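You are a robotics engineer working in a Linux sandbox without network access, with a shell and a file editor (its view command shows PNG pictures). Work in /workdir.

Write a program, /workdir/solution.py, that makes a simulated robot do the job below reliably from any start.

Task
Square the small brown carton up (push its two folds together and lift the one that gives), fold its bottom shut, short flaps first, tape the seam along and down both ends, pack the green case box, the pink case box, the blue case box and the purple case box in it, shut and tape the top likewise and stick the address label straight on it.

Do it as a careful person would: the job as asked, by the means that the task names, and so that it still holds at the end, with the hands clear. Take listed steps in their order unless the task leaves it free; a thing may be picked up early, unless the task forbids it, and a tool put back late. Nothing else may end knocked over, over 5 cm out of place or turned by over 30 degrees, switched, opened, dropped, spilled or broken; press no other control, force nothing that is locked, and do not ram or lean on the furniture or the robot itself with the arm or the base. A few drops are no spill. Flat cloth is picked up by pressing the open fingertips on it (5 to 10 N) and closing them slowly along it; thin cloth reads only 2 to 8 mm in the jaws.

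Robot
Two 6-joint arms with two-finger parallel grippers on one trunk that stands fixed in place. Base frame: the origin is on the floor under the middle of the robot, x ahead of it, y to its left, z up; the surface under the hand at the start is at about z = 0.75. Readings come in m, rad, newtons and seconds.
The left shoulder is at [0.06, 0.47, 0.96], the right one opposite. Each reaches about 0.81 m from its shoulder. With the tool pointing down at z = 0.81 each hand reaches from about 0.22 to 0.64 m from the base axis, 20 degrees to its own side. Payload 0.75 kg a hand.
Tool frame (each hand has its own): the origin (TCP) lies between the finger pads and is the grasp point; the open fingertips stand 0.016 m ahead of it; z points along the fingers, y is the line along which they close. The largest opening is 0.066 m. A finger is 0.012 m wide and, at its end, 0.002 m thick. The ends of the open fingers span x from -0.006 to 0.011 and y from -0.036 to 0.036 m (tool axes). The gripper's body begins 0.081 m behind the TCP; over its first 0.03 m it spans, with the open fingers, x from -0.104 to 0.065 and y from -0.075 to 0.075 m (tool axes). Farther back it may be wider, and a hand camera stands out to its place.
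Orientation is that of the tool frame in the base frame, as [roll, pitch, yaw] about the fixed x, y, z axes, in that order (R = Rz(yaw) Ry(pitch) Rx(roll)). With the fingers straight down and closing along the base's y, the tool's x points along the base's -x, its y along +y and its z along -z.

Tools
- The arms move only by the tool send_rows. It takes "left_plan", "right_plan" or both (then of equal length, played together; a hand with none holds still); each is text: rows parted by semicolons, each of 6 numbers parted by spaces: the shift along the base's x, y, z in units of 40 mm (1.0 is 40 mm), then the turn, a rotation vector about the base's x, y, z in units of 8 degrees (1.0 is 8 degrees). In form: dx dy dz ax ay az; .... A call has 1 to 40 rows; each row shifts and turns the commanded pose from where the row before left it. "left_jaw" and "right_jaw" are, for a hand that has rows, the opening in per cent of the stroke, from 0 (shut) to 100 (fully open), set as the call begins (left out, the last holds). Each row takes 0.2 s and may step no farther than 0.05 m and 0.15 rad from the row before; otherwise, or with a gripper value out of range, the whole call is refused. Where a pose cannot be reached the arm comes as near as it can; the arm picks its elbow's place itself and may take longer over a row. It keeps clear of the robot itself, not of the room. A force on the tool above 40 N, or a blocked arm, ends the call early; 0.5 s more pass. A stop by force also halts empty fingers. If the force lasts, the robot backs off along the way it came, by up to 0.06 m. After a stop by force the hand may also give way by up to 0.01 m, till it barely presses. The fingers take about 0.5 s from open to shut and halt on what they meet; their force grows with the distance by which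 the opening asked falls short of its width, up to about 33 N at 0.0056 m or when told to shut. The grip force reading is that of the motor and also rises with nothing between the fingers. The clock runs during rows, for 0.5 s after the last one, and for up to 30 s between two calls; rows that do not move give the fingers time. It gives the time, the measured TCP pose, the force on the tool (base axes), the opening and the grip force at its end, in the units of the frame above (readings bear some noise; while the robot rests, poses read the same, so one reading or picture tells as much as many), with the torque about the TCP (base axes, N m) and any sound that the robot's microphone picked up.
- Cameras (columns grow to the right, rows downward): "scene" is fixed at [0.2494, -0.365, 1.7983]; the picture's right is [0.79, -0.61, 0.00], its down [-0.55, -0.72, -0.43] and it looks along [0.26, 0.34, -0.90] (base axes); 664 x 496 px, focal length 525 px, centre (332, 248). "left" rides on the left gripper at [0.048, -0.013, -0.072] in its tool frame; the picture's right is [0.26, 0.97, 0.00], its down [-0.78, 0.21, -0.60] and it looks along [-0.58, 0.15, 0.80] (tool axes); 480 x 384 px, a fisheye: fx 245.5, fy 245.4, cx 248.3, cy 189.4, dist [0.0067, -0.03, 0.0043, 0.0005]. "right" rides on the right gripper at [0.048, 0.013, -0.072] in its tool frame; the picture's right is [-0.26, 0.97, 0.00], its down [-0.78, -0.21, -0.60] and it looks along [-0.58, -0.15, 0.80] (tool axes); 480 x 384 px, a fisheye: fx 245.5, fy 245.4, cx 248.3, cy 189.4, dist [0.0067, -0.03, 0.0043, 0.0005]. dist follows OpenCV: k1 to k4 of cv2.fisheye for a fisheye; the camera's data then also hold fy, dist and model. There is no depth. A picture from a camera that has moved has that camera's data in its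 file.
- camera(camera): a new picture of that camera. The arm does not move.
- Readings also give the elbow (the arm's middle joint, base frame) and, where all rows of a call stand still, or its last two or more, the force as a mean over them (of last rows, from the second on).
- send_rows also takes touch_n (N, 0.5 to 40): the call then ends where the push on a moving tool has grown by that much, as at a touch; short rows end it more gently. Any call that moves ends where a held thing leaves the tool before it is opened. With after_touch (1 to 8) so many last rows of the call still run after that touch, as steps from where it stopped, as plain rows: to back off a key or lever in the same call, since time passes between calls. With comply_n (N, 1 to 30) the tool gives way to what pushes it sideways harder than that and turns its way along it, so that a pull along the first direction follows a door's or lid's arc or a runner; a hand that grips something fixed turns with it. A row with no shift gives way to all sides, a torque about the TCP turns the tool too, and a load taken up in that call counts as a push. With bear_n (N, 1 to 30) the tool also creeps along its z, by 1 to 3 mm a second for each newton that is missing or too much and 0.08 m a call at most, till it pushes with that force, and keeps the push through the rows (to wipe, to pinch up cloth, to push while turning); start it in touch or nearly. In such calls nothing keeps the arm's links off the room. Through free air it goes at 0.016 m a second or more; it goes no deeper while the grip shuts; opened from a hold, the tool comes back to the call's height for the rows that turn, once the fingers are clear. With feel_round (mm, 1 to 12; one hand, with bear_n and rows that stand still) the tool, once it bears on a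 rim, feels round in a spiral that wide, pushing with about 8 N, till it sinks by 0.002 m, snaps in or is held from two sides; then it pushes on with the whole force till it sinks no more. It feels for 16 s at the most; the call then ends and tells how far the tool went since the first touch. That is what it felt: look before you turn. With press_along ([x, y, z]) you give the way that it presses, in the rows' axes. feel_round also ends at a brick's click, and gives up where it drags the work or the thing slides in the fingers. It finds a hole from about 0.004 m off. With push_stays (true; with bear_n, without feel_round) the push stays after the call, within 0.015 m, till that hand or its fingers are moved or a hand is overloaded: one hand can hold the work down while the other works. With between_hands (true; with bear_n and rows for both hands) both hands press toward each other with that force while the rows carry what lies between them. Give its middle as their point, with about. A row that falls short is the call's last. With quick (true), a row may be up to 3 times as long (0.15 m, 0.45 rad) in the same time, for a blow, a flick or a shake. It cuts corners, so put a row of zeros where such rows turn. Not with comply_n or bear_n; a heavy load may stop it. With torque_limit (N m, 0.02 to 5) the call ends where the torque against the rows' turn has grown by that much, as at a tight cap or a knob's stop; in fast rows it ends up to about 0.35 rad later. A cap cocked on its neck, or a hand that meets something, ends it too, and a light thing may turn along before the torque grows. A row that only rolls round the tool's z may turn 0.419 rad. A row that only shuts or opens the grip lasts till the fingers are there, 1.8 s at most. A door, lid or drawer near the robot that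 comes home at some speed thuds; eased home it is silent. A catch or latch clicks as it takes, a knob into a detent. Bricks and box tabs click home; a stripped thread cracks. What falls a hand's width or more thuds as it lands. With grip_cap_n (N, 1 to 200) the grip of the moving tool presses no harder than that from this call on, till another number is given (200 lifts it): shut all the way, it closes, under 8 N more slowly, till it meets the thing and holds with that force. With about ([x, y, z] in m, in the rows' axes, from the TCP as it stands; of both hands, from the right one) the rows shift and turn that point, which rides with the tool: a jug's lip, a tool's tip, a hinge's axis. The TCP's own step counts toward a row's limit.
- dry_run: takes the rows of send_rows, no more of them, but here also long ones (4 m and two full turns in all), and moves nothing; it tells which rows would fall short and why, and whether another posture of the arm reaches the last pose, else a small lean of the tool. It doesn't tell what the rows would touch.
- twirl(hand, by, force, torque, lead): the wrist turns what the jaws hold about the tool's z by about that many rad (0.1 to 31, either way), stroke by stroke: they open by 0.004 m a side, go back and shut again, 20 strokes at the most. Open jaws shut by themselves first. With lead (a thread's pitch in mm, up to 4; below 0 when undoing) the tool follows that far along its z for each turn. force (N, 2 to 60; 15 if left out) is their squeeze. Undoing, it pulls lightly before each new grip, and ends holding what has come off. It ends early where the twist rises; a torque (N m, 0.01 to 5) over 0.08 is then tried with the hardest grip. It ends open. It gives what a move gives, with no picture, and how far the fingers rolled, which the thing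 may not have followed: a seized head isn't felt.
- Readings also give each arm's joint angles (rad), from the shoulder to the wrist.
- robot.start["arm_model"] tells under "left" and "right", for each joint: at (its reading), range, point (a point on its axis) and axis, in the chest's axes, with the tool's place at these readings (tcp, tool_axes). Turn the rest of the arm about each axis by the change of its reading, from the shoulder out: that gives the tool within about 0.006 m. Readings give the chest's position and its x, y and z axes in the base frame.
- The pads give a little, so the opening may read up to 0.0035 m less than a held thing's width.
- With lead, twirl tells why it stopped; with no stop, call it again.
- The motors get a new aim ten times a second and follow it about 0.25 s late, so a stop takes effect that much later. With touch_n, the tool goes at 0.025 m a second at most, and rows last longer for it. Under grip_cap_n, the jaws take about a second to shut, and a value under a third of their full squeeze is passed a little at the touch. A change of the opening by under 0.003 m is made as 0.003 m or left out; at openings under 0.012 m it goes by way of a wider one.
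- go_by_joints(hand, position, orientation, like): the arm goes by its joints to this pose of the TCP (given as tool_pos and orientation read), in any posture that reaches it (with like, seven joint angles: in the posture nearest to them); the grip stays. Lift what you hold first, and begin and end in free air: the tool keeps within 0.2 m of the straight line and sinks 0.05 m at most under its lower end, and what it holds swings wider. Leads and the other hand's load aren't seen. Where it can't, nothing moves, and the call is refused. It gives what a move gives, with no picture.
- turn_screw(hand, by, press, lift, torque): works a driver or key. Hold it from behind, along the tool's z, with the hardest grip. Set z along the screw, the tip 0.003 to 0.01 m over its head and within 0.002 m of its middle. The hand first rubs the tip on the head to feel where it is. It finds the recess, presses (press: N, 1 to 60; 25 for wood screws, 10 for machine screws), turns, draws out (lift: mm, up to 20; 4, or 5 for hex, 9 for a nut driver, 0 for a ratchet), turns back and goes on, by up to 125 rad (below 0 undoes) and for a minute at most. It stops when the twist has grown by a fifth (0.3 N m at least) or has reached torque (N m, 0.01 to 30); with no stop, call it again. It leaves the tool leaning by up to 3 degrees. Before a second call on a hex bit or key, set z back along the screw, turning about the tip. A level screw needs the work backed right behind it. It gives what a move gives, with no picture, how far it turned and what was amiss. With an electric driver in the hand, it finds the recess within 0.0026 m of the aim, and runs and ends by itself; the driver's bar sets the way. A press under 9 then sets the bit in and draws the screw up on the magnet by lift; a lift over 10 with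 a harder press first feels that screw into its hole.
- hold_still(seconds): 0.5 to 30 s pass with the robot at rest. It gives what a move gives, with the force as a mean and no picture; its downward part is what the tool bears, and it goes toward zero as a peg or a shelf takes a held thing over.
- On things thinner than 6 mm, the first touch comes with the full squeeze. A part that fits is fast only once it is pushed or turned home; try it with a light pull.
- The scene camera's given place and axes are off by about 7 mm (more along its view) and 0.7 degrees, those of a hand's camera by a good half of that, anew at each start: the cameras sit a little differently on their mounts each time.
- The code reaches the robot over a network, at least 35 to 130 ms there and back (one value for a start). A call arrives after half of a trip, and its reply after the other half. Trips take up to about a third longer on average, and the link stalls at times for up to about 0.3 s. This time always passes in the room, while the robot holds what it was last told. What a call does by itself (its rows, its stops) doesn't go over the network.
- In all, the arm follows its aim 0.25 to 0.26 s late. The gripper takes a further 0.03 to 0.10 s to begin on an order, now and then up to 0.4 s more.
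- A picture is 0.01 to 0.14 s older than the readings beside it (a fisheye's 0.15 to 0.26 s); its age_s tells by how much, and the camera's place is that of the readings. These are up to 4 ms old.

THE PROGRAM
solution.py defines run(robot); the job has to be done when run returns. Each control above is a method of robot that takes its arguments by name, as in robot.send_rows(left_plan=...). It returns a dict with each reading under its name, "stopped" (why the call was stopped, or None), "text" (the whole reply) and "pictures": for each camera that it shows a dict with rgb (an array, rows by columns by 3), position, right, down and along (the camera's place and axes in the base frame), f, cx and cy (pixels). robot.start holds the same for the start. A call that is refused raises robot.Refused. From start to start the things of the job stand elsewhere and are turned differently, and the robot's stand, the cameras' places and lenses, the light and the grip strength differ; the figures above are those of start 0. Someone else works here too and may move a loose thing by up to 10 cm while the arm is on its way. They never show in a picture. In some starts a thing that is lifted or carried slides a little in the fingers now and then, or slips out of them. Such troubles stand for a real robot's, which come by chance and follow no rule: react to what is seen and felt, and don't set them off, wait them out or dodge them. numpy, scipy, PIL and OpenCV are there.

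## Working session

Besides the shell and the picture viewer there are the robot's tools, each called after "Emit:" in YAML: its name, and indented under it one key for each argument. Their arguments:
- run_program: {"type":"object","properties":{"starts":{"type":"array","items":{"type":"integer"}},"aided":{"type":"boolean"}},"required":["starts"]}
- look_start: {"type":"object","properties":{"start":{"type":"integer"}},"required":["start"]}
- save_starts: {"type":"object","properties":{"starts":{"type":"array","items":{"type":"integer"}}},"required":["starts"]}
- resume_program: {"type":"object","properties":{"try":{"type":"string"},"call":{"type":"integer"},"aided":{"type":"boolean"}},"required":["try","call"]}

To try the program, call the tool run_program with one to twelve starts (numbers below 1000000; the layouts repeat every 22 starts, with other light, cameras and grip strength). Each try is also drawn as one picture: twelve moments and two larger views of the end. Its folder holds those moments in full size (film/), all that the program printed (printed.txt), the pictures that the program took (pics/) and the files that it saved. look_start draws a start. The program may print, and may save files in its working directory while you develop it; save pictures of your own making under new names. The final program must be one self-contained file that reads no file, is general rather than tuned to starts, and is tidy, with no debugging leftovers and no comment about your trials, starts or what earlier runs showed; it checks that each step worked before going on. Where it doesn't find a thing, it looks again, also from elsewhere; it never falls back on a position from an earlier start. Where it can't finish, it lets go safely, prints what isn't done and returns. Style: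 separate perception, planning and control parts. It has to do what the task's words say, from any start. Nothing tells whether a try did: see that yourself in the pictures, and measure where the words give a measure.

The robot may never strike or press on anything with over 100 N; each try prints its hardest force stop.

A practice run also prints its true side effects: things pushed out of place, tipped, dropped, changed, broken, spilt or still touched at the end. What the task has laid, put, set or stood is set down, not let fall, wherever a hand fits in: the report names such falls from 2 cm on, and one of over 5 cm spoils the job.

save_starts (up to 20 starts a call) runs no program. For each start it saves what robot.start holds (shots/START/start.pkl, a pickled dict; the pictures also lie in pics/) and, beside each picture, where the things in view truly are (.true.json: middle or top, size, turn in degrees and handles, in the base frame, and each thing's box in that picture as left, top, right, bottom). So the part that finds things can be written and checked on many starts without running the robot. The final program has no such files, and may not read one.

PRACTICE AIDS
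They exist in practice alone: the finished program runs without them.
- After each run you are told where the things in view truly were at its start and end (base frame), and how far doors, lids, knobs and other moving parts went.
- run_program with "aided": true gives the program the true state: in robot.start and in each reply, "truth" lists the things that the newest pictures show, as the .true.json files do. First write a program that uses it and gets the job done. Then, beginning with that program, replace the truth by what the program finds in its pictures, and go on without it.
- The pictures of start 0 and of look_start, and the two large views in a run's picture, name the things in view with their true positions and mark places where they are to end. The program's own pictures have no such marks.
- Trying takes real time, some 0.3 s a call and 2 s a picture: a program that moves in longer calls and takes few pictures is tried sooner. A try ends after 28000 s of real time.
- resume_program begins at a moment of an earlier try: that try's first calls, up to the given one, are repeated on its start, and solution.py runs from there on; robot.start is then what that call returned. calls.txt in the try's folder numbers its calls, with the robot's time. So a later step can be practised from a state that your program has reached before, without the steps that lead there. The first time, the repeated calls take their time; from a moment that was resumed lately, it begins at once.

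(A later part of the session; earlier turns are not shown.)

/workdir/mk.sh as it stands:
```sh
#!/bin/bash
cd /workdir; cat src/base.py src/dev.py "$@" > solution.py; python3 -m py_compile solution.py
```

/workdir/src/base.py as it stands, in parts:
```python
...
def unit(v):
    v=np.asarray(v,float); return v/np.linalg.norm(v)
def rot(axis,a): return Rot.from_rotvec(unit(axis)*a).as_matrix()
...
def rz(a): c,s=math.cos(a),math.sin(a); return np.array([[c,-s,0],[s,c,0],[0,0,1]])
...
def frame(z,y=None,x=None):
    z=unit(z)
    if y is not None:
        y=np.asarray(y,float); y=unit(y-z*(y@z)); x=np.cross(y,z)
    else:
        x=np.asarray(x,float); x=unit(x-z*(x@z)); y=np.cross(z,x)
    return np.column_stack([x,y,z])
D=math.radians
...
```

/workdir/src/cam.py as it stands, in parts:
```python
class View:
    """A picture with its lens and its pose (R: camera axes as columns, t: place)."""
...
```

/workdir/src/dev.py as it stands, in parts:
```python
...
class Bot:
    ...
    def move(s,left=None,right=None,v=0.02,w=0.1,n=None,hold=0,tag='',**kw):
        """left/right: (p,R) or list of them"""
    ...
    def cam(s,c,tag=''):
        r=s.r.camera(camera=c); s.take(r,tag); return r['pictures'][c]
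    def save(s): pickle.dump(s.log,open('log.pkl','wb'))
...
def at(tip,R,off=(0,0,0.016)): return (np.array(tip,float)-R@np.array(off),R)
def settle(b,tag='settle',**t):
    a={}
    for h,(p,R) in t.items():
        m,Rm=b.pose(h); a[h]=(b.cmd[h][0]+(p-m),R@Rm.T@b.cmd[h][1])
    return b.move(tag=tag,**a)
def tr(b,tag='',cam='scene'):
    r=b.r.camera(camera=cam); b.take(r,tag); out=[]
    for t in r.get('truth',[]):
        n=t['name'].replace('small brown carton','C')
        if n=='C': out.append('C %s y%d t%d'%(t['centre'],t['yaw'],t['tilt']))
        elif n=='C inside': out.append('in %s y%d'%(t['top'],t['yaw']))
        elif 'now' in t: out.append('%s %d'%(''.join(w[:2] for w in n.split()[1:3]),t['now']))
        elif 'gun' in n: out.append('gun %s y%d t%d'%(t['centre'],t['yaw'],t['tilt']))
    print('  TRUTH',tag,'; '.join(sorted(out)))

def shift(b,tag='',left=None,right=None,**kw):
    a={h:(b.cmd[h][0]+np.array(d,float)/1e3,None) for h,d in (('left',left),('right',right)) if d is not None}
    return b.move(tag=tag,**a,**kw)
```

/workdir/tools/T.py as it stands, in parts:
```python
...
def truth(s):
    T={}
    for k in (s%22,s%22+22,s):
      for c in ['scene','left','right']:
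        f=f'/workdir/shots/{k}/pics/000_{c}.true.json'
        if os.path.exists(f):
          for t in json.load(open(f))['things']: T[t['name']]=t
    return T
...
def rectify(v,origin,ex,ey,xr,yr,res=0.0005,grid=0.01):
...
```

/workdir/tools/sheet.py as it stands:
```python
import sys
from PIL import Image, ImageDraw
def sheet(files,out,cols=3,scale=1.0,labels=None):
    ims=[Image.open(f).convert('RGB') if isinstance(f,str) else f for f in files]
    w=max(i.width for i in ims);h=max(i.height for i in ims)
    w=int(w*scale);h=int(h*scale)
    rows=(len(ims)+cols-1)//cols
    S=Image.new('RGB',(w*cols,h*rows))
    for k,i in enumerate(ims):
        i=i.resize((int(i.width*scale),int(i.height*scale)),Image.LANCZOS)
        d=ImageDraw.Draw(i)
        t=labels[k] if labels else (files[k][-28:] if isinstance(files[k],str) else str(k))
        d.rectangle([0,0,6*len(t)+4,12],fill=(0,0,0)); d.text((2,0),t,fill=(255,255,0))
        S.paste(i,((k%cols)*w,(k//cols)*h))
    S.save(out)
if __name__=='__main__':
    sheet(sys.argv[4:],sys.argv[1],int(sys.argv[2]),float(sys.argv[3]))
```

```bash
cd /workdir
tail -8 runs/006_start1/calls.txt
cat >> src/dev.py <<'EOF'
def resume(b,run,n):
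    L=pickle.load(open('/workdir/runs/%s/log.pkl'%run,'rb')); b.cmd=dict(L[n][2])
EOF
cat > exp/e3.py <<'EOF'
def run(robot):
    b=Bot(robot); resume(b,'006_start1',14)
    RR=frame([0,math.sin(D(10)),-math.cos(D(10))],x=[0,-1,0])
    RL=frame([0.15,-math.sin(D(35)),-math.cos(D(35))],x=[0,1,0])
    b.move(left=(b.cmd['left'][0]+[0,-0.01,-0.002],RL),right=(b.cmd['right'][0]+[0,0.01,0.002],None),tag='lean'); tr(b)
    for d in [(0,20,6),(0,20,3)]:
        shift(b,'up',[0,0,0],d,n=4); tr(b)
    b.cam('left');b.cam('right')
    for d in [(0,25,0),(0,25,-3),(0,25,-6),(0,20,-8)]:
        shift(b,'over',[0,0,0],d,n=4); tr(b)
    b.cam('left');b.cam('right')
    shift(b,'out',[0,0,0],[0,-70,5],n=8); tr(b)
    shift(b,'out',[0,0,0],[0,-50,0],n=8); tr(b)
    robot.hold_still(seconds=15); tr(b)
    b.save()
EOF
./mk.sh exp/e3.py
```

```text
52 48.6 s send_rows
53 48.7 s camera
54 48.8 s camera
55 48.8 s camera
56 51.0 s send_rows
57 51.1 s camera
58 56.6 s hold_still
59 56.7 s camera
```

Emit:
resume_program:
  try: "006_start1"
  call: 53
  aided: true

```text
start 1: the program ran to its end; ended at 79 s after 24 calls; force stops 0; side effects: none; picture: runs/007_start1/film.png
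truly, at the start (base frame, m): green case box middle [0.346, 0.102, 0.769], turned -41.0 degrees; small brown carton inside top [0.435, -0.085, 0.838], turned -90.0 degrees; pink case box middle [0.376, 0.24, 0.769], turned 170.0 degrees; blue case box middle [0.487, 0.139, 0.769], turned 90.0 degrees; purple case box middle [0.692, -0.273, 0.769], turned -83.0 degrees; address label middle [0.625, 0.16, 0.825], turned -90.0 degrees; small brown carton back bottom flap middle [0.386, -0.255, 0.762], turned to 0.0 degrees (shut 90.0, open 0.0); small brown carton front bottom flap middle [0.386, -0.085, 0.752], turned to 0.0 degrees (shut 90.0, open 0.0); small brown carton back wall middle [0.48, -0.255, 0.762], turned to 178.0 degrees (shut 90.0, open 0.0); small brown carton left bottom flap middle [0.39, -0.05, 0.759], turned to 0.0 degrees (shut 90.0, open 0.0); small brown carton left wall middle [0.48, -0.05, 0.759], turned to 2.0 degrees (shut 90.0, open 0.0); small brown carton back top flap middle [0.574, -0.255, 0.762], turned to 0.0 degrees (shut 90.0, open 0.0); small brown carton front top flap middle [0.574, -0.085, 0.752], turned to 0.0 degrees (shut 90.0, open 0.0); small brown carton left top flap middle [0.57, -0.05, 0.759], turned to 0.0 degrees (shut 90.0, open 0.0); red tape gun middle [0.499, -0.503, 0.779], turned 5.0 degrees; label feeder middle [0.651, 0.16, 0.787], turned -90.0 degrees
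truly, at the end (base frame, m): small brown carton middle [0.552, -0.128, 0.752], turned -84.0 degrees; green case box middle [0.346, 0.102, 0.769], turned -41.0 degrees; small brown carton inside top [0.508, -0.132, 0.838], turned -84.0 degrees; pink case box middle [0.376, 0.24, 0.769], turned 170.0 degrees; blue case box middle [0.485, 0.149, 0.769], turned 92.0 degrees; purple case box middle [0.729, -0.275, 0.769], turned -108.0 degrees; address label middle [0.625, 0.16, 0.825], turned -90.0 degrees; small brown carton left wall middle [0.546, -0.069, 0.813], turned to 43.0 degrees (shut 90.0, open 0.0); small brown carton left bottom flap middle [0.457, -0.079, 0.812], turned to 1.4 degrees (shut 90.0, open 0.0); small brown carton back bottom flap middle [0.472, -0.261, 0.872], turned to 0.0 degrees (shut 90.0, open 0.0); small brown carton right bottom flap middle [0.482, -0.319, 0.81], turned to -0.0 degrees (shut 90.0, open 0.0); small brown carton back wall middle [0.565, -0.251, 0.872], turned to 137.0 degrees (shut 90.0, open 0.0); small brown carton right wall middle [0.571, -0.31, 0.81], turned to 43.0 degrees (shut 90.0, open 0.0); small brown carton left top flap middle [0.636, -0.06, 0.813], turned to -0.0 degrees (shut 90.0, open 0.0); small brown carton front bottom flap middle [0.459, -0.137, 0.752], turned to 0.2 degrees (shut 90.0, open 0.0); small brown carton front top flap middle [0.646, -0.118, 0.753], turned to 1.1 degrees (shut 90.0, open 0.0)
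truly, parts that move: small brown carton back bottom flap turns from 90 (shut) to 0 (open) degrees: 0 at the start, 0 to 0 on the way, 0 at the end; small brown carton front bottom flap turns from 90 (shut) to 0 (open) degrees: 0 at the start, 0 to 0.2 on the way, 0.2 at the end; small brown carton back wall turns from 90 (shut) to 0 (open) degrees: 178 at the start, 75.3 to 178 on the way, 137 at the end; small brown carton left bottom flap turns from 90 (shut) to 0 (open) degrees: 0 at the start, 0 to 3.3 on the way, 1.4 at the end; small brown carton left wall turns from 90 (shut) to 0 (open) degrees: 2 at the start, 2 to 104.7 on the way, 43 at the end; small brown carton back top flap turns from 90 (shut) to 0 (open) degrees: 0 at the start, 0 to 0 on the way, 0 at the end; small brown carton front top flap turns from 90 (shut) to 0 (open) degrees: 0 at the start, 0 to 1.1 on the way, 1.1 at the end; small brown carton left top flap turns from 90 (shut) to 0 (open) degrees: 0 at the start, 0 to 0 on the way, -0 at the end
lean   #1 t50 | L 492 3 761 e(6 6 0) r(0 0 1) F(8 1 5) g0.0 | R 486 -306 921 e(4 -7 -3) r(-1 0 0) F(-6 -5 0) g0.0 
  TRUTH  C [0.509, -0.125, 0.754] y-95 t1; babo 0; bato 0; bawa 107; frbo 0; lebo 0; leto 0; lewa 72; ribo 0; rito 0; riwa 72
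up     #3 t52 | L 492 3 761 e(6 5 0) r(0 0 1) F(8 -2 2) g0.0 | R 485 -284 932 e(2 -5 3) r(0 0 0) F(-11 -6 -1) g0.0 
  TRUTH  C [0.505, -0.126, 0.756] y-97 t2; babo 0; bato 0; bawa 100; frbo 0; lebo 0; leto 0; lewa 79; ribo 0; rito 0; riwa 79
up     #5 t53 | L 492 3 762 e(6 5 0) r(0 0 1) F(6 2 2) g0.0 | R 491 -277 934 e(8 -18 1) r(-1 -1 -1) F(-10 -15 -1) g0.0 
  TRUTH  C [0.507, -0.126, 0.756] y-96 t2; babo 0; bato 0; bawa 98; frbo 0; lebo 3; leto 0; lewa 81; ribo 0; rito 0; riwa 81
over   #9 t55 | L 493 4 762 e(6 6 0) r(0 0 1) F(3 4 1) g0.4 | R 494 -263 933 e(12 -29 0) r(-2 -1 -2) F(-10 -21 -3) g0.0 
  TRUTH  C [0.531, -0.167, 0.757] y-86 t2; babo 0; bato 0; bawa 76; frbo 0; lebo 2; leto 0; lewa 103; ribo 0; rito 0; riwa 103
over   #11 t56 | L 496 8 761 e(10 10 0) r(0 0 2) F(3 10 2) g0.4 | R 504 -258 932 e(22 -49 2) r(-3 -1 -4) F(-9 -30 0) g0.0 
  TRUTH  C [0.538, -0.164, 0.756] y-85 t2; babo 0; bato 0; bawa 76; frbo 0; lebo 2; leto 0; lewa 104; ribo 0; rito 0; riwa 104
over   #13 t58 | L 500 11 761 e(14 13 0) r(0 1 3) F(4 12 2) g0.0 | R 519 -252 929 e(37 -68 5) r(-3 -2 -6) F(-8 -35 4) g0.0 
  TRUTH  C [0.554, -0.157, 0.756] y-82 t2; babo 0; bato 0; bawa 75; frbo 0; lebo 1; leto 0; lewa 104; ribo 0; rito 0; riwa 104
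  STOP stopped in row 3 (right hand): the arm was blocked; the commanded pose is now the measured one
over   #15 t59 | L 501 12 762 e(0 0 0) r(0 0 0) F(-2 3 3) g0.4 | R 523 -254 929 e(0 0 0) r(0 0 0) F(5 1 2) g0.0 
  TRUTH  C [0.555, -0.144, 0.754] y-82 t1; babo 0; bato 0; bawa 80; frbo 0; lebo 1; leto 0; lewa 99; ribo 0; rito 0; riwa 99
out    #19 t61 | L 501 12 762 e(0 0 0) r(0 0 0) F(0 0 0) g0.0 | R 522 -321 925 e(-1 3 -8) r(0 1 0) F(14 4 0) g0.0 
  TRUTH  C [0.552, -0.128, 0.752] y-84 t0; babo 0; bato 0; bawa 112; frbo 0; lebo 1; leto 0; lewa 67; ribo 0; rito 0; riwa 67
out    #21 t63 | L 501 12 762 e(0 0 0) r(0 0 0) F(1 -1 0) g0.0 | R 521 -370 925 e(-2 4 -8) r(0 1 0) F(12 3 1) g0.0 
  TRUTH  C [0.552, -0.128, 0.752] y-84 t0; babo 0; bawa 137; frbo 0; frto 1; in [0.508, -0.132, 0.838] y-84; lebo 1; leto 0; lewa 43; ribo 0; riwa 43
  TRUTH  C [0.552, -0.128, 0.752] y-84 t0; babo 0; bawa 137; frbo 0; frto 1; in [0.508, -0.132, 0.838] y-84; lebo 1; leto 0; lewa 43; ribo 0; riwa 43
```

```bash
cd /workdir
cat > exp/e4.py <<'EOF'
def run(robot):
    b=Bot(robot)
    b.move(left=([0.3,0.4,1.05],None),v=0.04)
    z=unit([0.6,0.8,0])
    for k,(y,x) in enumerate([(None,[0,0,-1]),([0,0,1],None),([0,0,-1],None)]):
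        R=frame(z,y=y,x=x); t=(np.array([0.36,-0.07,1.42]),R)
        b.move(right=t,v=0.04,w=0.14,right_jaw=100); settle(b,right=t); b.cam('scene')
        if k==0: b.move(right=(None,None),n=4,right_jaw=0); b.cam('scene')
    b.save()
EOF
./mk.sh exp/e4.py
```

```text
(no output)
```

Emit:
run_program:
  starts: [1]

```text
start 1: the program ran to its end; ended at 16 s after 12 calls; force stops 0; side effects: none; picture: runs/008_start1/film.png
truly, at the start (base frame, m): green case box middle [0.346, 0.102, 0.769], turned -41.0 degrees; small brown carton inside top [0.435, -0.085, 0.838], turned -90.0 degrees; pink case box middle [0.376, 0.24, 0.769], turned 170.0 degrees; blue case box middle [0.487, 0.139, 0.769], turned 90.0 degrees; purple case box middle [0.692, -0.273, 0.769], turned -83.0 degrees; address label middle [0.625, 0.16, 0.825], turned -90.0 degrees; small brown carton back bottom flap middle [0.386, -0.255, 0.762], turned to 0.0 degrees (shut 90.0, open 0.0); small brown carton front bottom flap middle [0.386, -0.085, 0.752], turned to 0.0 degrees (shut 90.0, open 0.0); small brown carton back wall middle [0.48, -0.255, 0.762], turned to 178.0 degrees (shut 90.0, open 0.0); small brown carton left bottom flap middle [0.39, -0.05, 0.759], turned to 0.0 degrees (shut 90.0, open 0.0); small brown carton left wall middle [0.48, -0.05, 0.759], turned to 2.0 degrees (shut 90.0, open 0.0); small brown carton back top flap middle [0.574, -0.255, 0.762], turned to 0.0 degrees (shut 90.0, open 0.0); small brown carton front top flap middle [0.574, -0.085, 0.752], turned to 0.0 degrees (shut 90.0, open 0.0); small brown carton left top flap middle [0.57, -0.05, 0.759], turned to 0.0 degrees (shut 90.0, open 0.0); red tape gun middle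 [0.499, -0.503, 0.779], turned 5.0 degrees; label feeder middle [0.651, 0.16, 0.787], turned -90.0 degrees
truly, at the end (base frame, m): green case box middle [0.346, 0.102, 0.769], turned -41.0 degrees; small brown carton inside top [0.435, -0.085, 0.838], turned -90.0 degrees; pink case box middle [0.376, 0.24, 0.769], turned 170.0 degrees; blue case box middle [0.487, 0.139, 0.769], turned 90.0 degrees; purple case box middle [0.692, -0.273, 0.769], turned -83.0 degrees; address label middle [0.625, 0.16, 0.825], turned -90.0 degrees
truly, parts that move: small brown carton back bottom flap turns from 90 (shut) to 0 (open) degrees: 0 at the start, 0 to 0 on the way, 0 at the end; small brown carton front bottom flap turns from 90 (shut) to 0 (open) degrees: 0 at the start, 0 to 0 on the way, 0 at the end; small brown carton back wall turns from 90 (shut) to 0 (open) degrees: 178 at the start, 178 to 178 on the way, 178 at the end; small brown carton left bottom flap turns from 90 (shut) to 0 (open) degrees: 0 at the start, 0 to 0 on the way, 0 at the end; small brown carton left wall turns from 90 (shut) to 0 (open) degrees: 2 at the start, 2 to 2 on the way, 2 at the end; small brown carton back top flap turns from 90 (shut) to 0 (open) degrees: 0 at the start, 0 to 0 on the way, 0 at the end; small brown carton front top flap turns from 90 (shut) to 0 (open) degrees: 0 at the start, 0 to 0 on the way, 0 at the end; small brown carton left top flap turns from 90 (shut) to 0 (open) degrees: 0 at the start, 0 to 0 on the way, 0 at the end
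       #1 t2 | L 301 398 1056 e(1 -2 6) r(-1 0 0) F(7 -3 2) g65.9 
       #2 t5 | R 362 -65 1417 e(3 5 -3) r(-1 0 0) F(-6 -6 -10) g65.9 
settle #3 t6 | R 365 -65 1418 e(8 11 -5) r(-1 0 1) F(5 6 10) g65.9 
       #5 t8 | R 365 -64 1417 e(7 11 -5) r(-1 1 1) F(2 4 1) g0.0 
       #7 t11 | R 365 -66 1418 e(5 4 -2) r(-1 0 -1) F(-1 -3 -5) g65.9 
settle #8 t12 | R 363 -62 1414 e(8 12 -9) r(-1 1 -1) F(5 9 11) g65.9 
       #10 t15 | R 362 -67 1418 e(2 3 -2) r(-58 -75 1) F(-4 -6 -12) g65.9 
settle #11 t16 | R 363 -69 1419 e(5 4 -2) r(105 139 -2) F(-5 -5 -9) g65.9
```

```bash
cd /workdir; cat > /tmp/a.py <<'EOF'
exec(open('/workdir/tools/T.py').read())
L=pickle.load(open('runs/008_start1/log.pkl','rb'))
ims=[];last=None
for tag,r,c in L[1:]:
    if 'right_tool_pos' in r: last=r
    elif len(ims)<3:
        v=View(r['pictures']['scene']); p=np.array(last['right_tool_pos']); R=Rot.from_euler('xyz',last['right_orientation']).as_matrix()
        ax=1 if abs(R[2,0])>0.8 else 0
        im=rectify(v,p,R[:,2],R[:,ax],(-0.25,0.04),(-0.13,0.13),0.0004)
        ims.append(Image.fromarray((255*(im/255.)**0.6).astype('uint8')))
sheet(ims,'view/a.png',3,0.9)
EOF
python3 /tmp/a.py
```

```text
(no output)
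```

View /workdir/view/a.png

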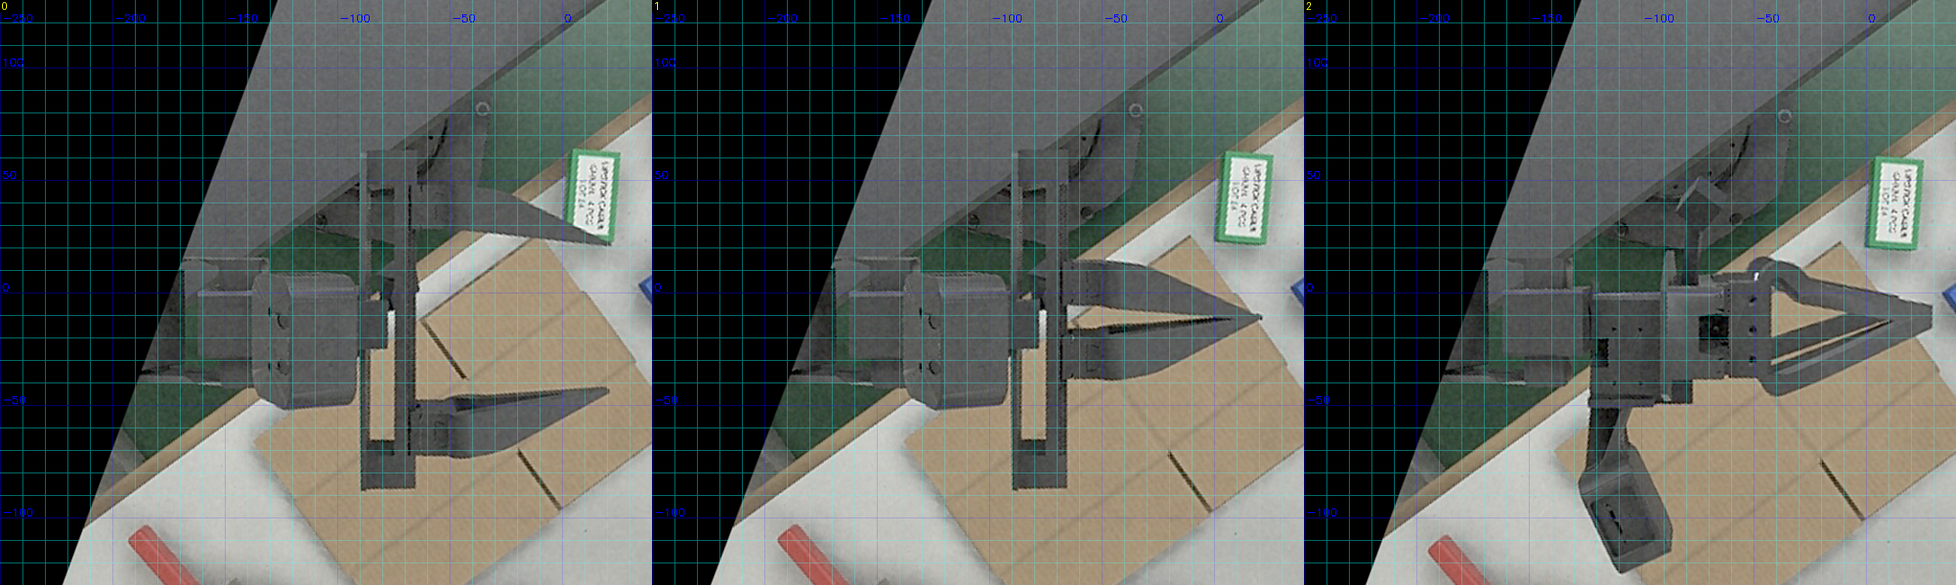

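```bash
cd /workdir
cat > exp/e5.py <<'EOF'
def run(robot):
    b=Bot(robot)
    G=rz(D(5)); o=np.array([0.499,-0.503,0.779])+G@[0.1415,-0.0505,0]
    for gx,tilt in [(-0.185,0),(-0.18,40)]:
        R=G@frame([math.sin(D(tilt)),0,-math.cos(D(tilt))],y=[0,1,0])
        p=o+G@[gx,0.0335,0.0]
        t=(p-R[:,2]*0.06,R); b.move(right=t,v=0.04,w=0.14,right_jaw=70,tag='_'); settle(b,right=t)
        t=(p,R); b.move(right=t,v=0.015,tag='_'); settle(b,right=t)
        b.move(right=(None,None),n=4,right_jaw=0,tag='grip'); print(b.last['right_finger_force']); tr(b,cam='right')
        c0=b.cmd['right']
        shift(b,'lift',None,[0,0,70],n=7); tr(b,cam='right')
        b.move(right=(None,None),n=15,tag='wait'); tr(b,cam='right')
        shift(b,'lift',None,[0,0,130],n=7)
        c1=b.cmd['right']
        b.move(right=(None,rot(G[:,0],D(90))@R),tag='roll'); tr(b,cam='right'); 
        b.move(right=(None,None),n=15,tag='wait'); tr(b,cam='right'); tr(b)
        b.move(right=c1,tag='back');tr(b,cam='right')
        b.move(right=c0,tag='down'); b.move(right=(None,None),n=4,right_jaw=70,tag='open');tr(b,cam='right')
        shift(b,'_',None,[0,0,80],n=3)
        g=b.truth['red tape gun']; G=rz(D(g['yaw'])); o=np.array(g['centre'])+G@[0.1415,-0.0505,0]
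    b.save()
EOF
./mk.sh exp/e5.py
cat > tools/pics.py <<'EOF'
import sys,glob
sys.path.insert(0,'/workdir/tools')
from sheet import sheet
# pics.py run cols scale filter [slice]
fs=sorted(glob.glob('/workdir/runs/%s*/pics/*%s.png'%(sys.argv[1],sys.argv[4] if len(sys.argv)>4 else '')))
fs=[f for f in fs if '/000_' not in f]
if len(sys.argv)>5: fs=eval('fs[%s]'%sys.argv[5]) if ':' in sys.argv[5] else [fs[int(i)] for i in sys.argv[5].split(',')]
from PIL import Image
ims=[Image.open(f).convert('RGB') for f in fs]
if any(i.width>500 for i in ims): ims=[i if i.width>500 else i.resize((620,496),Image.BICUBIC) for i in ims]
sheet(ims,'/workdir/view/a.png',int(sys.argv[2]),float(sys.argv[3]),[f.split('/')[-1][:-4] for f in fs])
EOF
```

```text
(no output)
```

Emit:
run_program:
  starts: [1]
  aided: true

```text
start 1: the program ran to its end; ended at 63 s after 44 calls; force stops 0; side effects: none; picture: runs/009_start1/film.png
truly, at the start (base frame, m): green case box middle [0.346, 0.102, 0.769], turned -41.0 degrees; small brown carton inside top [0.435, -0.085, 0.838], turned -90.0 degrees; pink case box middle [0.376, 0.24, 0.769], turned 170.0 degrees; blue case box middle [0.487, 0.139, 0.769], turned 90.0 degrees; purple case box middle [0.692, -0.273, 0.769], turned -83.0 degrees; address label middle [0.625, 0.16, 0.825], turned -90.0 degrees; small brown carton back bottom flap middle [0.386, -0.255, 0.762], turned to 0.0 degrees (shut 90.0, open 0.0); small brown carton front bottom flap middle [0.386, -0.085, 0.752], turned to 0.0 degrees (shut 90.0, open 0.0); small brown carton back wall middle [0.48, -0.255, 0.762], turned to 178.0 degrees (shut 90.0, open 0.0); small brown carton left bottom flap middle [0.39, -0.05, 0.759], turned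 to 0.0 degrees (shut 90.0, open 0.0); small brown carton left wall middle [0.48, -0.05, 0.759], turned to 2.0 degrees (shut 90.0, open 0.0); small brown carton back top flap middle [0.574, -0.255, 0.762], turned to 0.0 degrees (shut 90.0, open 0.0); small brown carton front top flap middle [0.574, -0.085, 0.752], turned to 0.0 degrees (shut 90.0, open 0.0); small brown carton left top flap middle [0.57, -0.05, 0.759], turned to 0.0 degrees (shut 90.0, open 0.0); red tape gun middle [0.499, -0.503, 0.779], turned 5.0 degrees; label feeder middle [0.651, 0.16, 0.787], turned -90.0 degrees
truly, at the end (base frame, m): green case box middle [0.346, 0.102, 0.769], turned -41.0 degrees; small brown carton inside top [0.435, -0.085, 0.838], turned -90.0 degrees; pink case box middle [0.376, 0.24, 0.769], turned 170.0 degrees; blue case box middle [0.487, 0.139, 0.769], turned 90.0 degrees; purple case box middle [0.692, -0.273, 0.769], turned -83.0 degrees; address label middle [0.625, 0.16, 0.825], turned -90.0 degrees; red tape gun middle [0.503, -0.512, 0.779], turned 0.0 degrees; small brown carton right wall middle [0.48, -0.29, 0.755], turned to 2.0 degrees (shut 90.0, open 0.0); small brown carton right top flap middle [0.57, -0.29, 0.755], turned to -0.0 degrees (shut 90.0, open 0.0); small brown carton back wall middle [0.48, -0.255, 0.762], turned to 178.0 degrees (shut 90.0, open 0.0); small brown carton back bottom flap middle [0.386, -0.255, 0.762], turned to 0.0 degrees (shut 90.0, open 0.0); small brown carton back top flap middle [0.574, -0.255, 0.762], turned to 0.0 degrees (shut 90.0, open 0.0); small brown carton left bottom flap middle [0.39, -0.05, 0.759], turned to 0.0 degrees (shut 90.0, open 0.0); small brown carton front bottom flap middle [0.386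, -0.085, 0.752], turned to 0.0 degrees (shut 90.0, open 0.0); small brown carton left wall middle [0.48, -0.05, 0.759], turned to 2.0 degrees (shut 90.0, open 0.0); label feeder middle [0.651, 0.16, 0.787], turned -90.0 degrees
truly, parts that move: small brown carton back bottom flap turns from 90 (shut) to 0 (open) degrees: 0 at the start, 0 to 0 on the way, 0 at the end; small brown carton front bottom flap turns from 90 (shut) to 0 (open) degrees: 0 at the start, 0 to 0 on the way, 0 at the end; small brown carton back wall turns from 90 (shut) to 0 (open) degrees: 178 at the start, 178 to 178 on the way, 178 at the end; small brown carton left bottom flap turns from 90 (shut) to 0 (open) degrees: 0 at the start, 0 to 0 on the way, 0 at the end; small brown carton left wall turns from 90 (shut) to 0 (open) degrees: 2 at the start, 2 to 2 on the way, 2 at the end; small brown carton back top flap turns from 90 (shut) to 0 (open) degrees: 0 at the start, 0 to 0 on the way, 0 at the end; small brown carton front top flap turns from 90 (shut) to 0 (open) degrees: 0 at the start, 0 to 0 on the way, 0 at the end; small brown carton left top flap turns from 90 (shut) to 0 (open) degrees: 0 at the start, 0 to 0 on the way, 0 at the end
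; lewa 2
  TRUTH  babo 0; bato 0; bawa 178; frbo 0; gun [0.499, -0.493, 0.991] y43 t94; in [0.435, -0.085, 0.838] y-90; lebo 0; leto 0; lewa 2
back   #17 t26 | R 456 -525 959 e(-1 -1 -11) r(1 2 0) F(13 -2 -3) g21.6 
  TRUTH  babo 0; bato 0; bawa 178; frbo 0; gun [0.496, -0.504, 0.925] y5 t43; in [0.435, -0.085, 0.838] y-90; lebo 0; lewa 2; ribo 0; riwa 2
down   #19 t29 | R 457 -524 780 e(0 0 10) r(1 -1 0) F(1 -1 3) g22.0 
open   #20 t30 | R 456 -523 778 e(-1 1 8) r(1 0 0) F(-3 0 2) g45.7 
  TRUTH  babo 0; bato 0; bawa 178; frbo 0; gun [0.501, -0.506, 0.779] y2 t0; in [0.435, -0.085, 0.838] y-90; lebo 0; lewa 2; ribo 0; riwa 2
settle #24 t34 | R 425 -528 829 e(0 -1 8) r(0 -1 0) F(2 0 4) g45.7 
settle #26 t37 | R 464 -524 779 e(-7 -1 4) r(1 0 0) F(-7 1 5) g45.7 
grip   #27 t38 | R 465 -523 779 e(-6 0 4) r(1 0 1) F(-6 1 6) g22.3 
31.3
  TRUTH  babo 0; bato 0; bawa 178; frbo 0; gun [0.502, -0.51, 0.779] y2 t0; in [0.435, -0.085, 0.838] y-90; lebo 0; lewa 2; rito 0; riwa 2
lift   #29 t40 | R 459 -521 832 e(-11 2 -13) r(1 3 0) F(0 -1 -7) g22.0 
  TRUTH  babo 0; bato 0; bawa 178; frbo 0; gun [0.496, -0.507, 0.83] y0 t5; in [0.435, -0.085, 0.838] y-90; lebo 0; lewa 2; rito 0; riwa 2
wait   #31 t44 | R 460 -521 833 e(-10 2 -11) r(1 2 1) F(2 -2 -6) g22.0 
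  TRUTH  babo 0; bato 0; bawa 178; frbo 0; gun [0.497, -0.507, 0.832] y0 t5; in [0.435, -0.085, 0.838] y-90; lebo 0; lewa 2; rito 0; riwa 2
lift   #33 t46 | R 463 -522 957 e(-8 1 -17) r(1 3 1) F(0 1 -11) g22.0 
roll   #34 t50 | R 468 -521 976 e(-3 3 1) r(0 1 0) F(-1 2 0) g22.0 
  TRUTH  babo 0; bato 0; bawa 178; frbo 0; gun [0.504, -0.525, 0.998] y3 t93; in [0.435, -0.085, 0.838] y-90; lebo 0; leto 0; lewa 2
wait   #36 t53 | R 467 -521 975 e(-3 2 0) r(0 1 0) F(-1 1 -1) g22.0 
  TRUTH  babo 0; bato 0; bawa 178; frbo 0; gun [0.504, -0.526, 0.998] y3 t93; in [0.435, -0.085, 0.838] y-90; lebo 0; leto 0; lewa 2
  TRUTH  babo 0; bato 0; bawa 178; frbo 0; gun [0.504, -0.526, 0.998] y3 t93; in [0.435, -0.085, 0.838] y-90; lebo 0; leto 0; lewa 2
back   #39 t57 | R 468 -523 965 e(-2 0 -10) r(2 2 0) F(10 -3 -5) g22.0 
  TRUTH  babo 0; bato 0; bawa 178; frbo 0; gun [0.502, -0.507, 0.96] y0 t6; in [0.435, -0.085, 0.838] y-90; lebo 0; lewa 2; rito 0; riwa 2
down   #41 t60 | R 464 -521 779 e(-6 2 5) r(0 0 1) F(-4 0 5) g22.0 
open   #42 t61 | R 466 -522 780 e(-5 1 5) r(1 0 0) F(-3 0 4) g45.7 
  TRUTH  babo 0; bato 0; bawa 178; frbo 0; gun [0.503, -0.512, 0.779] y0 t0; in [0.435, -0.085, 0.838] y-90; lebo 0; lewa 2; rito 0; riwa 2
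```

```bash
cd /workdir; python3 tools/pics.py 009 5 0.58 ''
```

```text
(no output)
```

View /workdir/view/a.png

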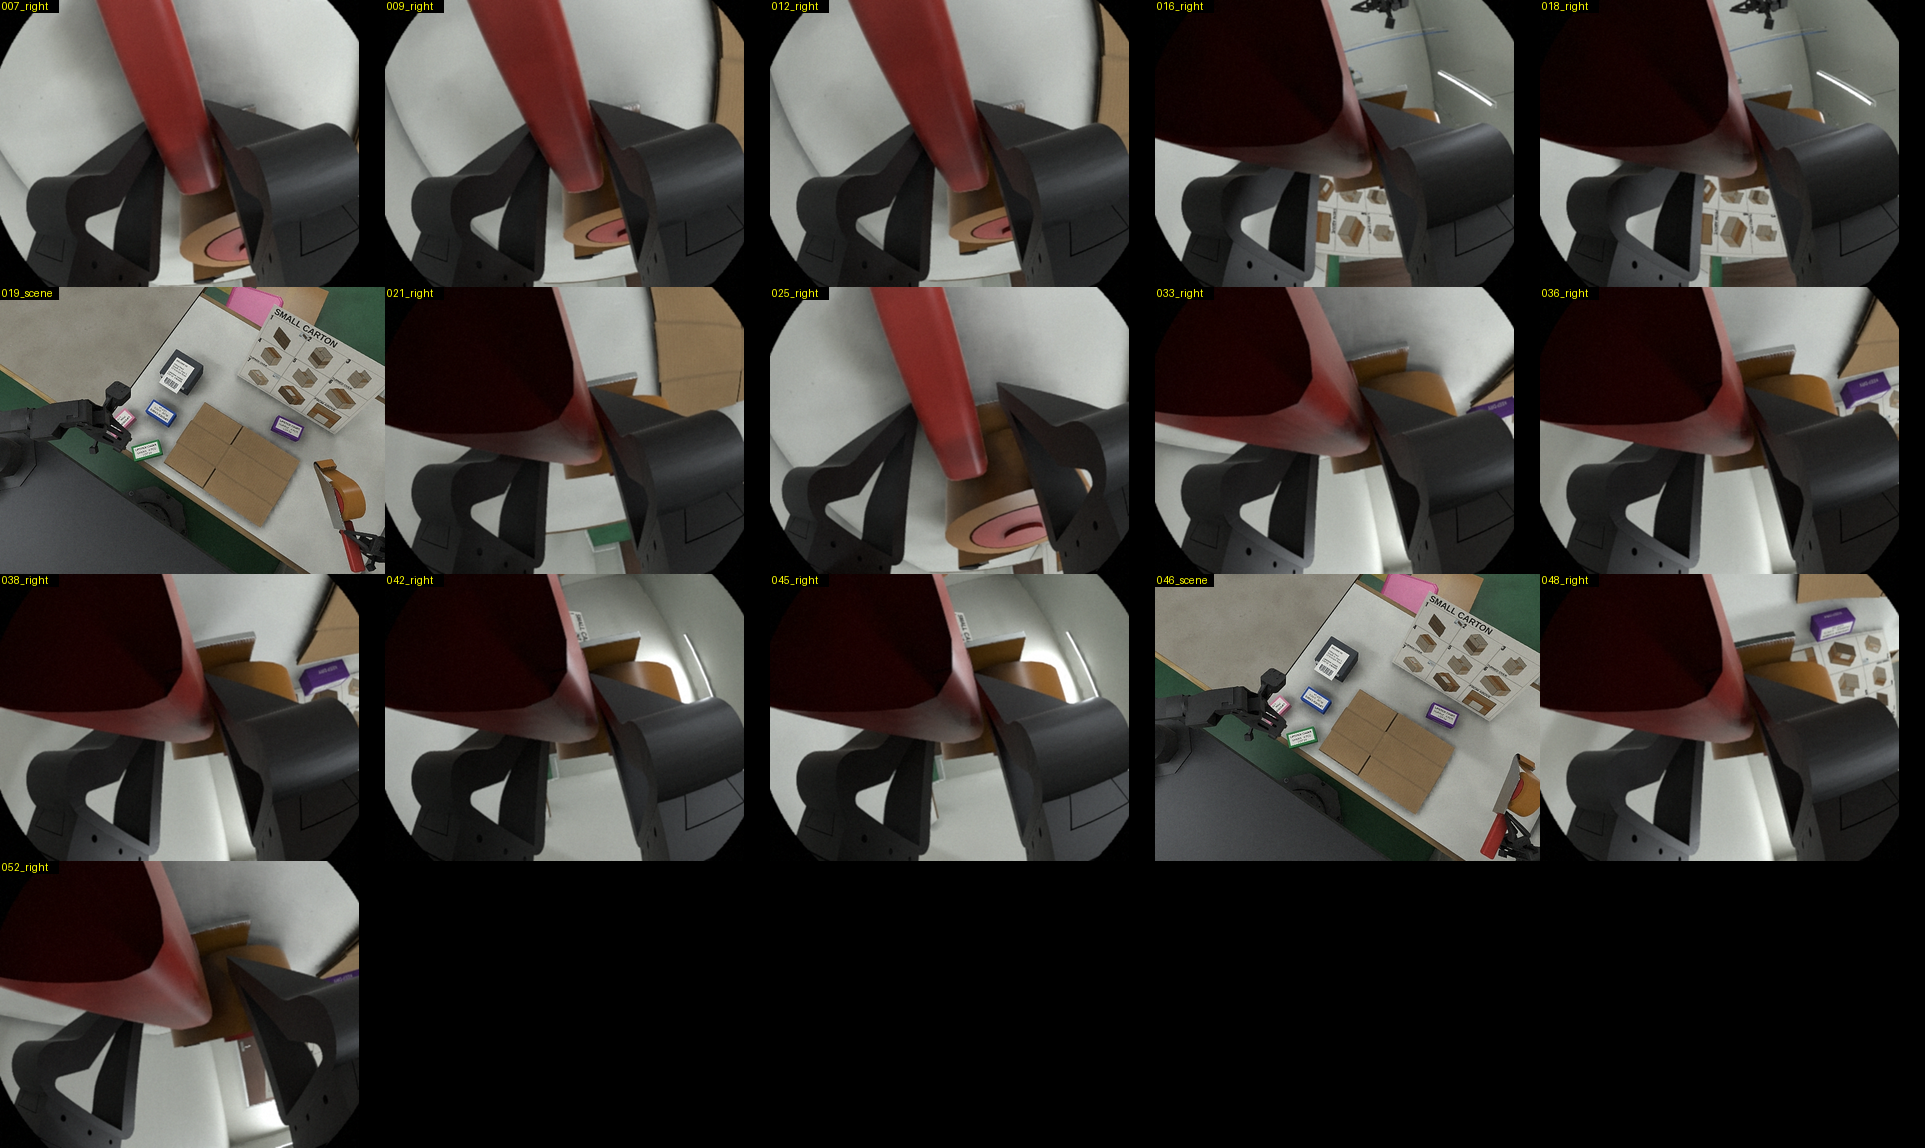

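```bash
cd /workdir
python3 - <<'EOF'
s=open('/workdir/src/dev.py').read()
s=s.replace("def tr(b,tag='',cam='scene'):","def tr(b,tag='',cam='scene',only=None):").replace("    print('  TRUTH',tag,'; '.join(sorted(out)))","    print('  T',tag,'; '.join(o for o in sorted(out) if not o.endswith(' 0') and not o.startswith('bawa') and (only is None or o.startswith(only))))")
s+='''
BETA=D(45)
GF=frame([math.sin(BETA),0,-math.cos(BETA)],y=[0,1,0])
def gunpose(roller,s,al):
    s=unit(s); Z=np.array([0,0,1.]); gx=-(math.cos(D(al))*s+math.sin(D(al))*Z); gz=np.cross(Z,s)
    G=np.column_stack([gx,np.cross(gz,gx),gz])
    return (np.array(roller)+G@[-0.18,0.0335,0],G@GF)
def grabgun(b,c,yaw):
    G=rz(D(yaw)); o=np.array(c)+G@[0.1415,-0.0505,0]
    R=G@frame([math.sin(D(42)),0,-math.cos(D(42))],y=[0,1,0]); p=o+G@[-0.18,0.0335,0.0]
    t=(p-R[:,2]*0.04+[0,0,0.03],R); b.move(right=t,v=0.04,w=0.14,right_jaw=70,tag='_'); settle(b,'_',right=t)
    t=(p,R); b.move(right=t,v=0.015,tag='_'); settle(b,'_',right=t)
    b.move(right=(None,None),n=4,right_jaw=0,tag='grip')
    shift(b,'_',None,[0,0,200],n=10)
'''
open('/workdir/src/dev.py','w').write(s)
EOF
cat > exp/e6.py <<'EOF'
def run(robot):
    b=Bot(robot)
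    grabgun(b,[0.499,-0.503,0.779],5)
    RL=frame([0.15,-math.sin(D(35)),-math.cos(D(35))],x=[0,1,0])
    s=unit([-0.95,0.2,0]); p0=np.array([0.59,-0.25,0.775])
    b.move(left=at([0.5,-0.10,0.85],RL),right=gunpose(p0+[0,0,0.1],s,45),v=0.03,tag='_')
    t=gunpose(p0+[0,0,0.03],s,45)
    b.move(left=at([0.5,-0.10,0.745],RL),right=t,v=0.015,tag='l'); settle(b,right=t); tr(b,cam='left',only='gun')
    for i in range(4):
        shift(b,'dn',None,[0,0,-15],n=3); tr(b,cam='left',only='gun')
    for i in range(3):
        shift(b,'pull',None,s*35,n=5); tr(b,cam='left',only='gun')
    tr(b)
    shift(b,'up',None,s*30+[0,0,70],n=8); tr(b,cam='left',only='gun')
    shift(b,'up',None,s*-40+[0,0,30],n=8); tr(b,cam='left',only='gun'); tr(b)
    b.save()
EOF
./mk.sh exp/e6.py
```

```text
(no output)
```

Emit:
run_program:
  starts: [1]
  aided: true

```text
start 1: the program ran to its end; ended at 32 s after 30 calls; force stops 0; side effects: order gun is still touched; picture: runs/010_start1/film.png
truly, at the start (base frame, m): green case box middle [0.346, 0.102, 0.769], turned -41.0 degrees; small brown carton inside top [0.435, -0.085, 0.838], turned -90.0 degrees; pink case box middle [0.376, 0.24, 0.769], turned 170.0 degrees; blue case box middle [0.487, 0.139, 0.769], turned 90.0 degrees; purple case box middle [0.692, -0.273, 0.769], turned -83.0 degrees; address label middle [0.625, 0.16, 0.825], turned -90.0 degrees; small brown carton back bottom flap middle [0.386, -0.255, 0.762], turned to 0.0 degrees (shut 90.0, open 0.0); small brown carton front bottom flap middle [0.386, -0.085, 0.752], turned to 0.0 degrees (shut 90.0, open 0.0); small brown carton back wall middle [0.48, -0.255, 0.762], turned to 178.0 degrees (shut 90.0, open 0.0); small brown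 carton left bottom flap middle [0.39, -0.05, 0.759], turned to 0.0 degrees (shut 90.0, open 0.0); small brown carton left wall middle [0.48, -0.05, 0.759], turned to 2.0 degrees (shut 90.0, open 0.0); small brown carton back top flap middle [0.574, -0.255, 0.762], turned to 0.0 degrees (shut 90.0, open 0.0); small brown carton front top flap middle [0.574, -0.085, 0.752], turned to 0.0 degrees (shut 90.0, open 0.0); small brown carton left top flap middle [0.57, -0.05, 0.759], turned to 0.0 degrees (shut 90.0, open 0.0); red tape gun middle [0.499, -0.503, 0.779], turned 5.0 degrees; label feeder middle [0.651, 0.16, 0.787], turned -90.0 degrees
truly, at the end (base frame, m): green case box middle [0.346, 0.102, 0.769], turned -41.0 degrees; small brown carton inside top [0.435, -0.085, 0.838], turned -90.0 degrees; pink case box middle [0.376, 0.24, 0.769], turned 170.0 degrees; blue case box middle [0.487, 0.139, 0.769], turned 90.0 degrees; purple case box middle [0.692, -0.273, 0.769], turned -83.0 degrees; address label middle [0.625, 0.16, 0.825], turned -90.0 degrees; small brown carton left wall middle [0.48, -0.05, 0.759], turned to 2.0 degrees (shut 90.0, open 0.0); red tape gun middle [0.432, -0.219, 0.975], turned -14.0 degrees; small brown carton left top flap middle [0.57, -0.05, 0.759], turned to 0.0 degrees (shut 90.0, open 0.0); small brown carton front top flap middle [0.574, -0.085, 0.752], turned to -0.0 degrees (shut 90.0, open 0.0); small brown carton left bottom flap middle [0.39, -0.05, 0.759], turned to 0.0 degrees (shut 90.0, open 0.0); small brown carton front bottom flap middle [0.386, -0.085, 0.752], turned to -0.0 degrees (shut 90.0, open 0.0); small brown carton back wall middle [0.48, -0.255, 0.762], turned to 178.0 degrees (shut 90.0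, open 0.0); small brown carton back top flap middle [0.574, -0.255, 0.761], turned to 0.4 degrees (shut 90.0, open 0.0); small brown carton back bottom flap middle [0.386, -0.255, 0.762], turned to 0.0 degrees (shut 90.0, open 0.0); label feeder middle [0.651, 0.16, 0.787], turned -90.0 degrees
truly, parts that move: small brown carton back bottom flap turns from 90 (shut) to 0 (open) degrees: 0 at the start, 0 to 0 on the way, 0 at the end; small brown carton front bottom flap turns from 90 (shut) to 0 (open) degrees: 0 at the start, 0 to 0 on the way, -0 at the end; small brown carton back wall turns from 90 (shut) to 0 (open) degrees: 178 at the start, 178 to 178 on the way, 178 at the end; small brown carton left bottom flap turns from 90 (shut) to 0 (open) degrees: 0 at the start, 0 to 0 on the way, 0 at the end; small brown carton left wall turns from 90 (shut) to 0 (open) degrees: 2 at the start, 2 to 2 on the way, 2 at the end; small brown carton back top flap turns from 90 (shut) to 0 (open) degrees: 0 at the start, 0 to 0.4 on the way, 0.4 at the end; small brown carton front top flap turns from 90 (shut) to 0 (open) degrees: 0 at the start, 0 to 0 on the way, -0 at the end; small brown carton left top flap turns from 90 (shut) to 0 (open) degrees: 0 at the start, 0 to 0 on the way, 0 at the end
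grip   #5 t8 | R 463 -523 779 e(-5 2 6) r(1 0 1) F(-5 1 7) g21.6 
l      #8 t17 | L 488 -80 778 e(-10 10 20) r(1 2 0) F(-12 12 3) g65.9 | R 488 -230 968 e(0 -2 12) r(-1 0 -2) F(1 1 0) g21.6 
settle #9 t18 | R 487 -226 957 e(-2 1 13) r(-1 0 -2) F(1 2 -1) g21.6 
  T  gun [0.528, -0.237, 0.948] y-14 t91
dn     #11 t19 | R 488 -228 941 e(-1 -1 12) r(0 1 -2) F(2 1 1) g21.6 
  T  gun [0.53, -0.239, 0.932] y-15 t91
dn     #13 t20 | R 488 -228 926 e(-1 -1 12) r(-1 1 -2) F(2 1 0) g21.6 
  T  gun [0.53, -0.24, 0.917] y-15 t91
dn     #15 t21 | R 489 -227 916 e(0 0 17) r(-1 0 -1) F(1 1 4) g21.6 
  T  gun [0.532, -0.239, 0.909] y-14 t91
dn     #17 t23 | R 490 -225 911 e(1 2 27) r(-1 -3 0) F(2 1 9) g22.0 
  T  gun [0.534, -0.237, 0.905] y-13 t91
pull   #19 t24 | R 457 -220 900 e(3 0 16) r(-2 -2 0) F(9 2 2) g23.4 
  T  gun [0.501, -0.231, 0.898] y-13 t91
pull   #21 t26 | R 424 -213 901 e(4 -1 17) r(-2 -2 0) F(8 4 2) g23.4 
  T  gun [0.468, -0.225, 0.898] y-14 t91
pull   #23 t28 | R 390 -206 902 e(3 0 18) r(-2 -2 0) F(8 4 2) g23.4 
  T  gun [0.434, -0.217, 0.899] y-14 t91
  T  gun [0.434, -0.217, 0.899] y-14 t91; in [0.435, -0.087, 0.841] y-90; lewa 2
up     #26 t30 | R 352 -203 953 e(-4 -3 -1) r(-2 2 -2) F(2 2 -11) g22.0 
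  T  gun [0.395, -0.213, 0.943] y-15 t91
up     #28 t32 | R 392 -210 986 e(-4 -2 2) r(-2 2 -2) F(-4 -3 -5) g22.0 
  T  gun [0.432, -0.219, 0.975] y-14 t91
  T  gun [0.432, -0.219, 0.975] y-14 t91; in [0.435, -0.085, 0.838] y-90; lewa 2
```

```bash
cd /workdir; python3 tools/pics.py 010 4 0.78 ''
```

```text
(no output)
```

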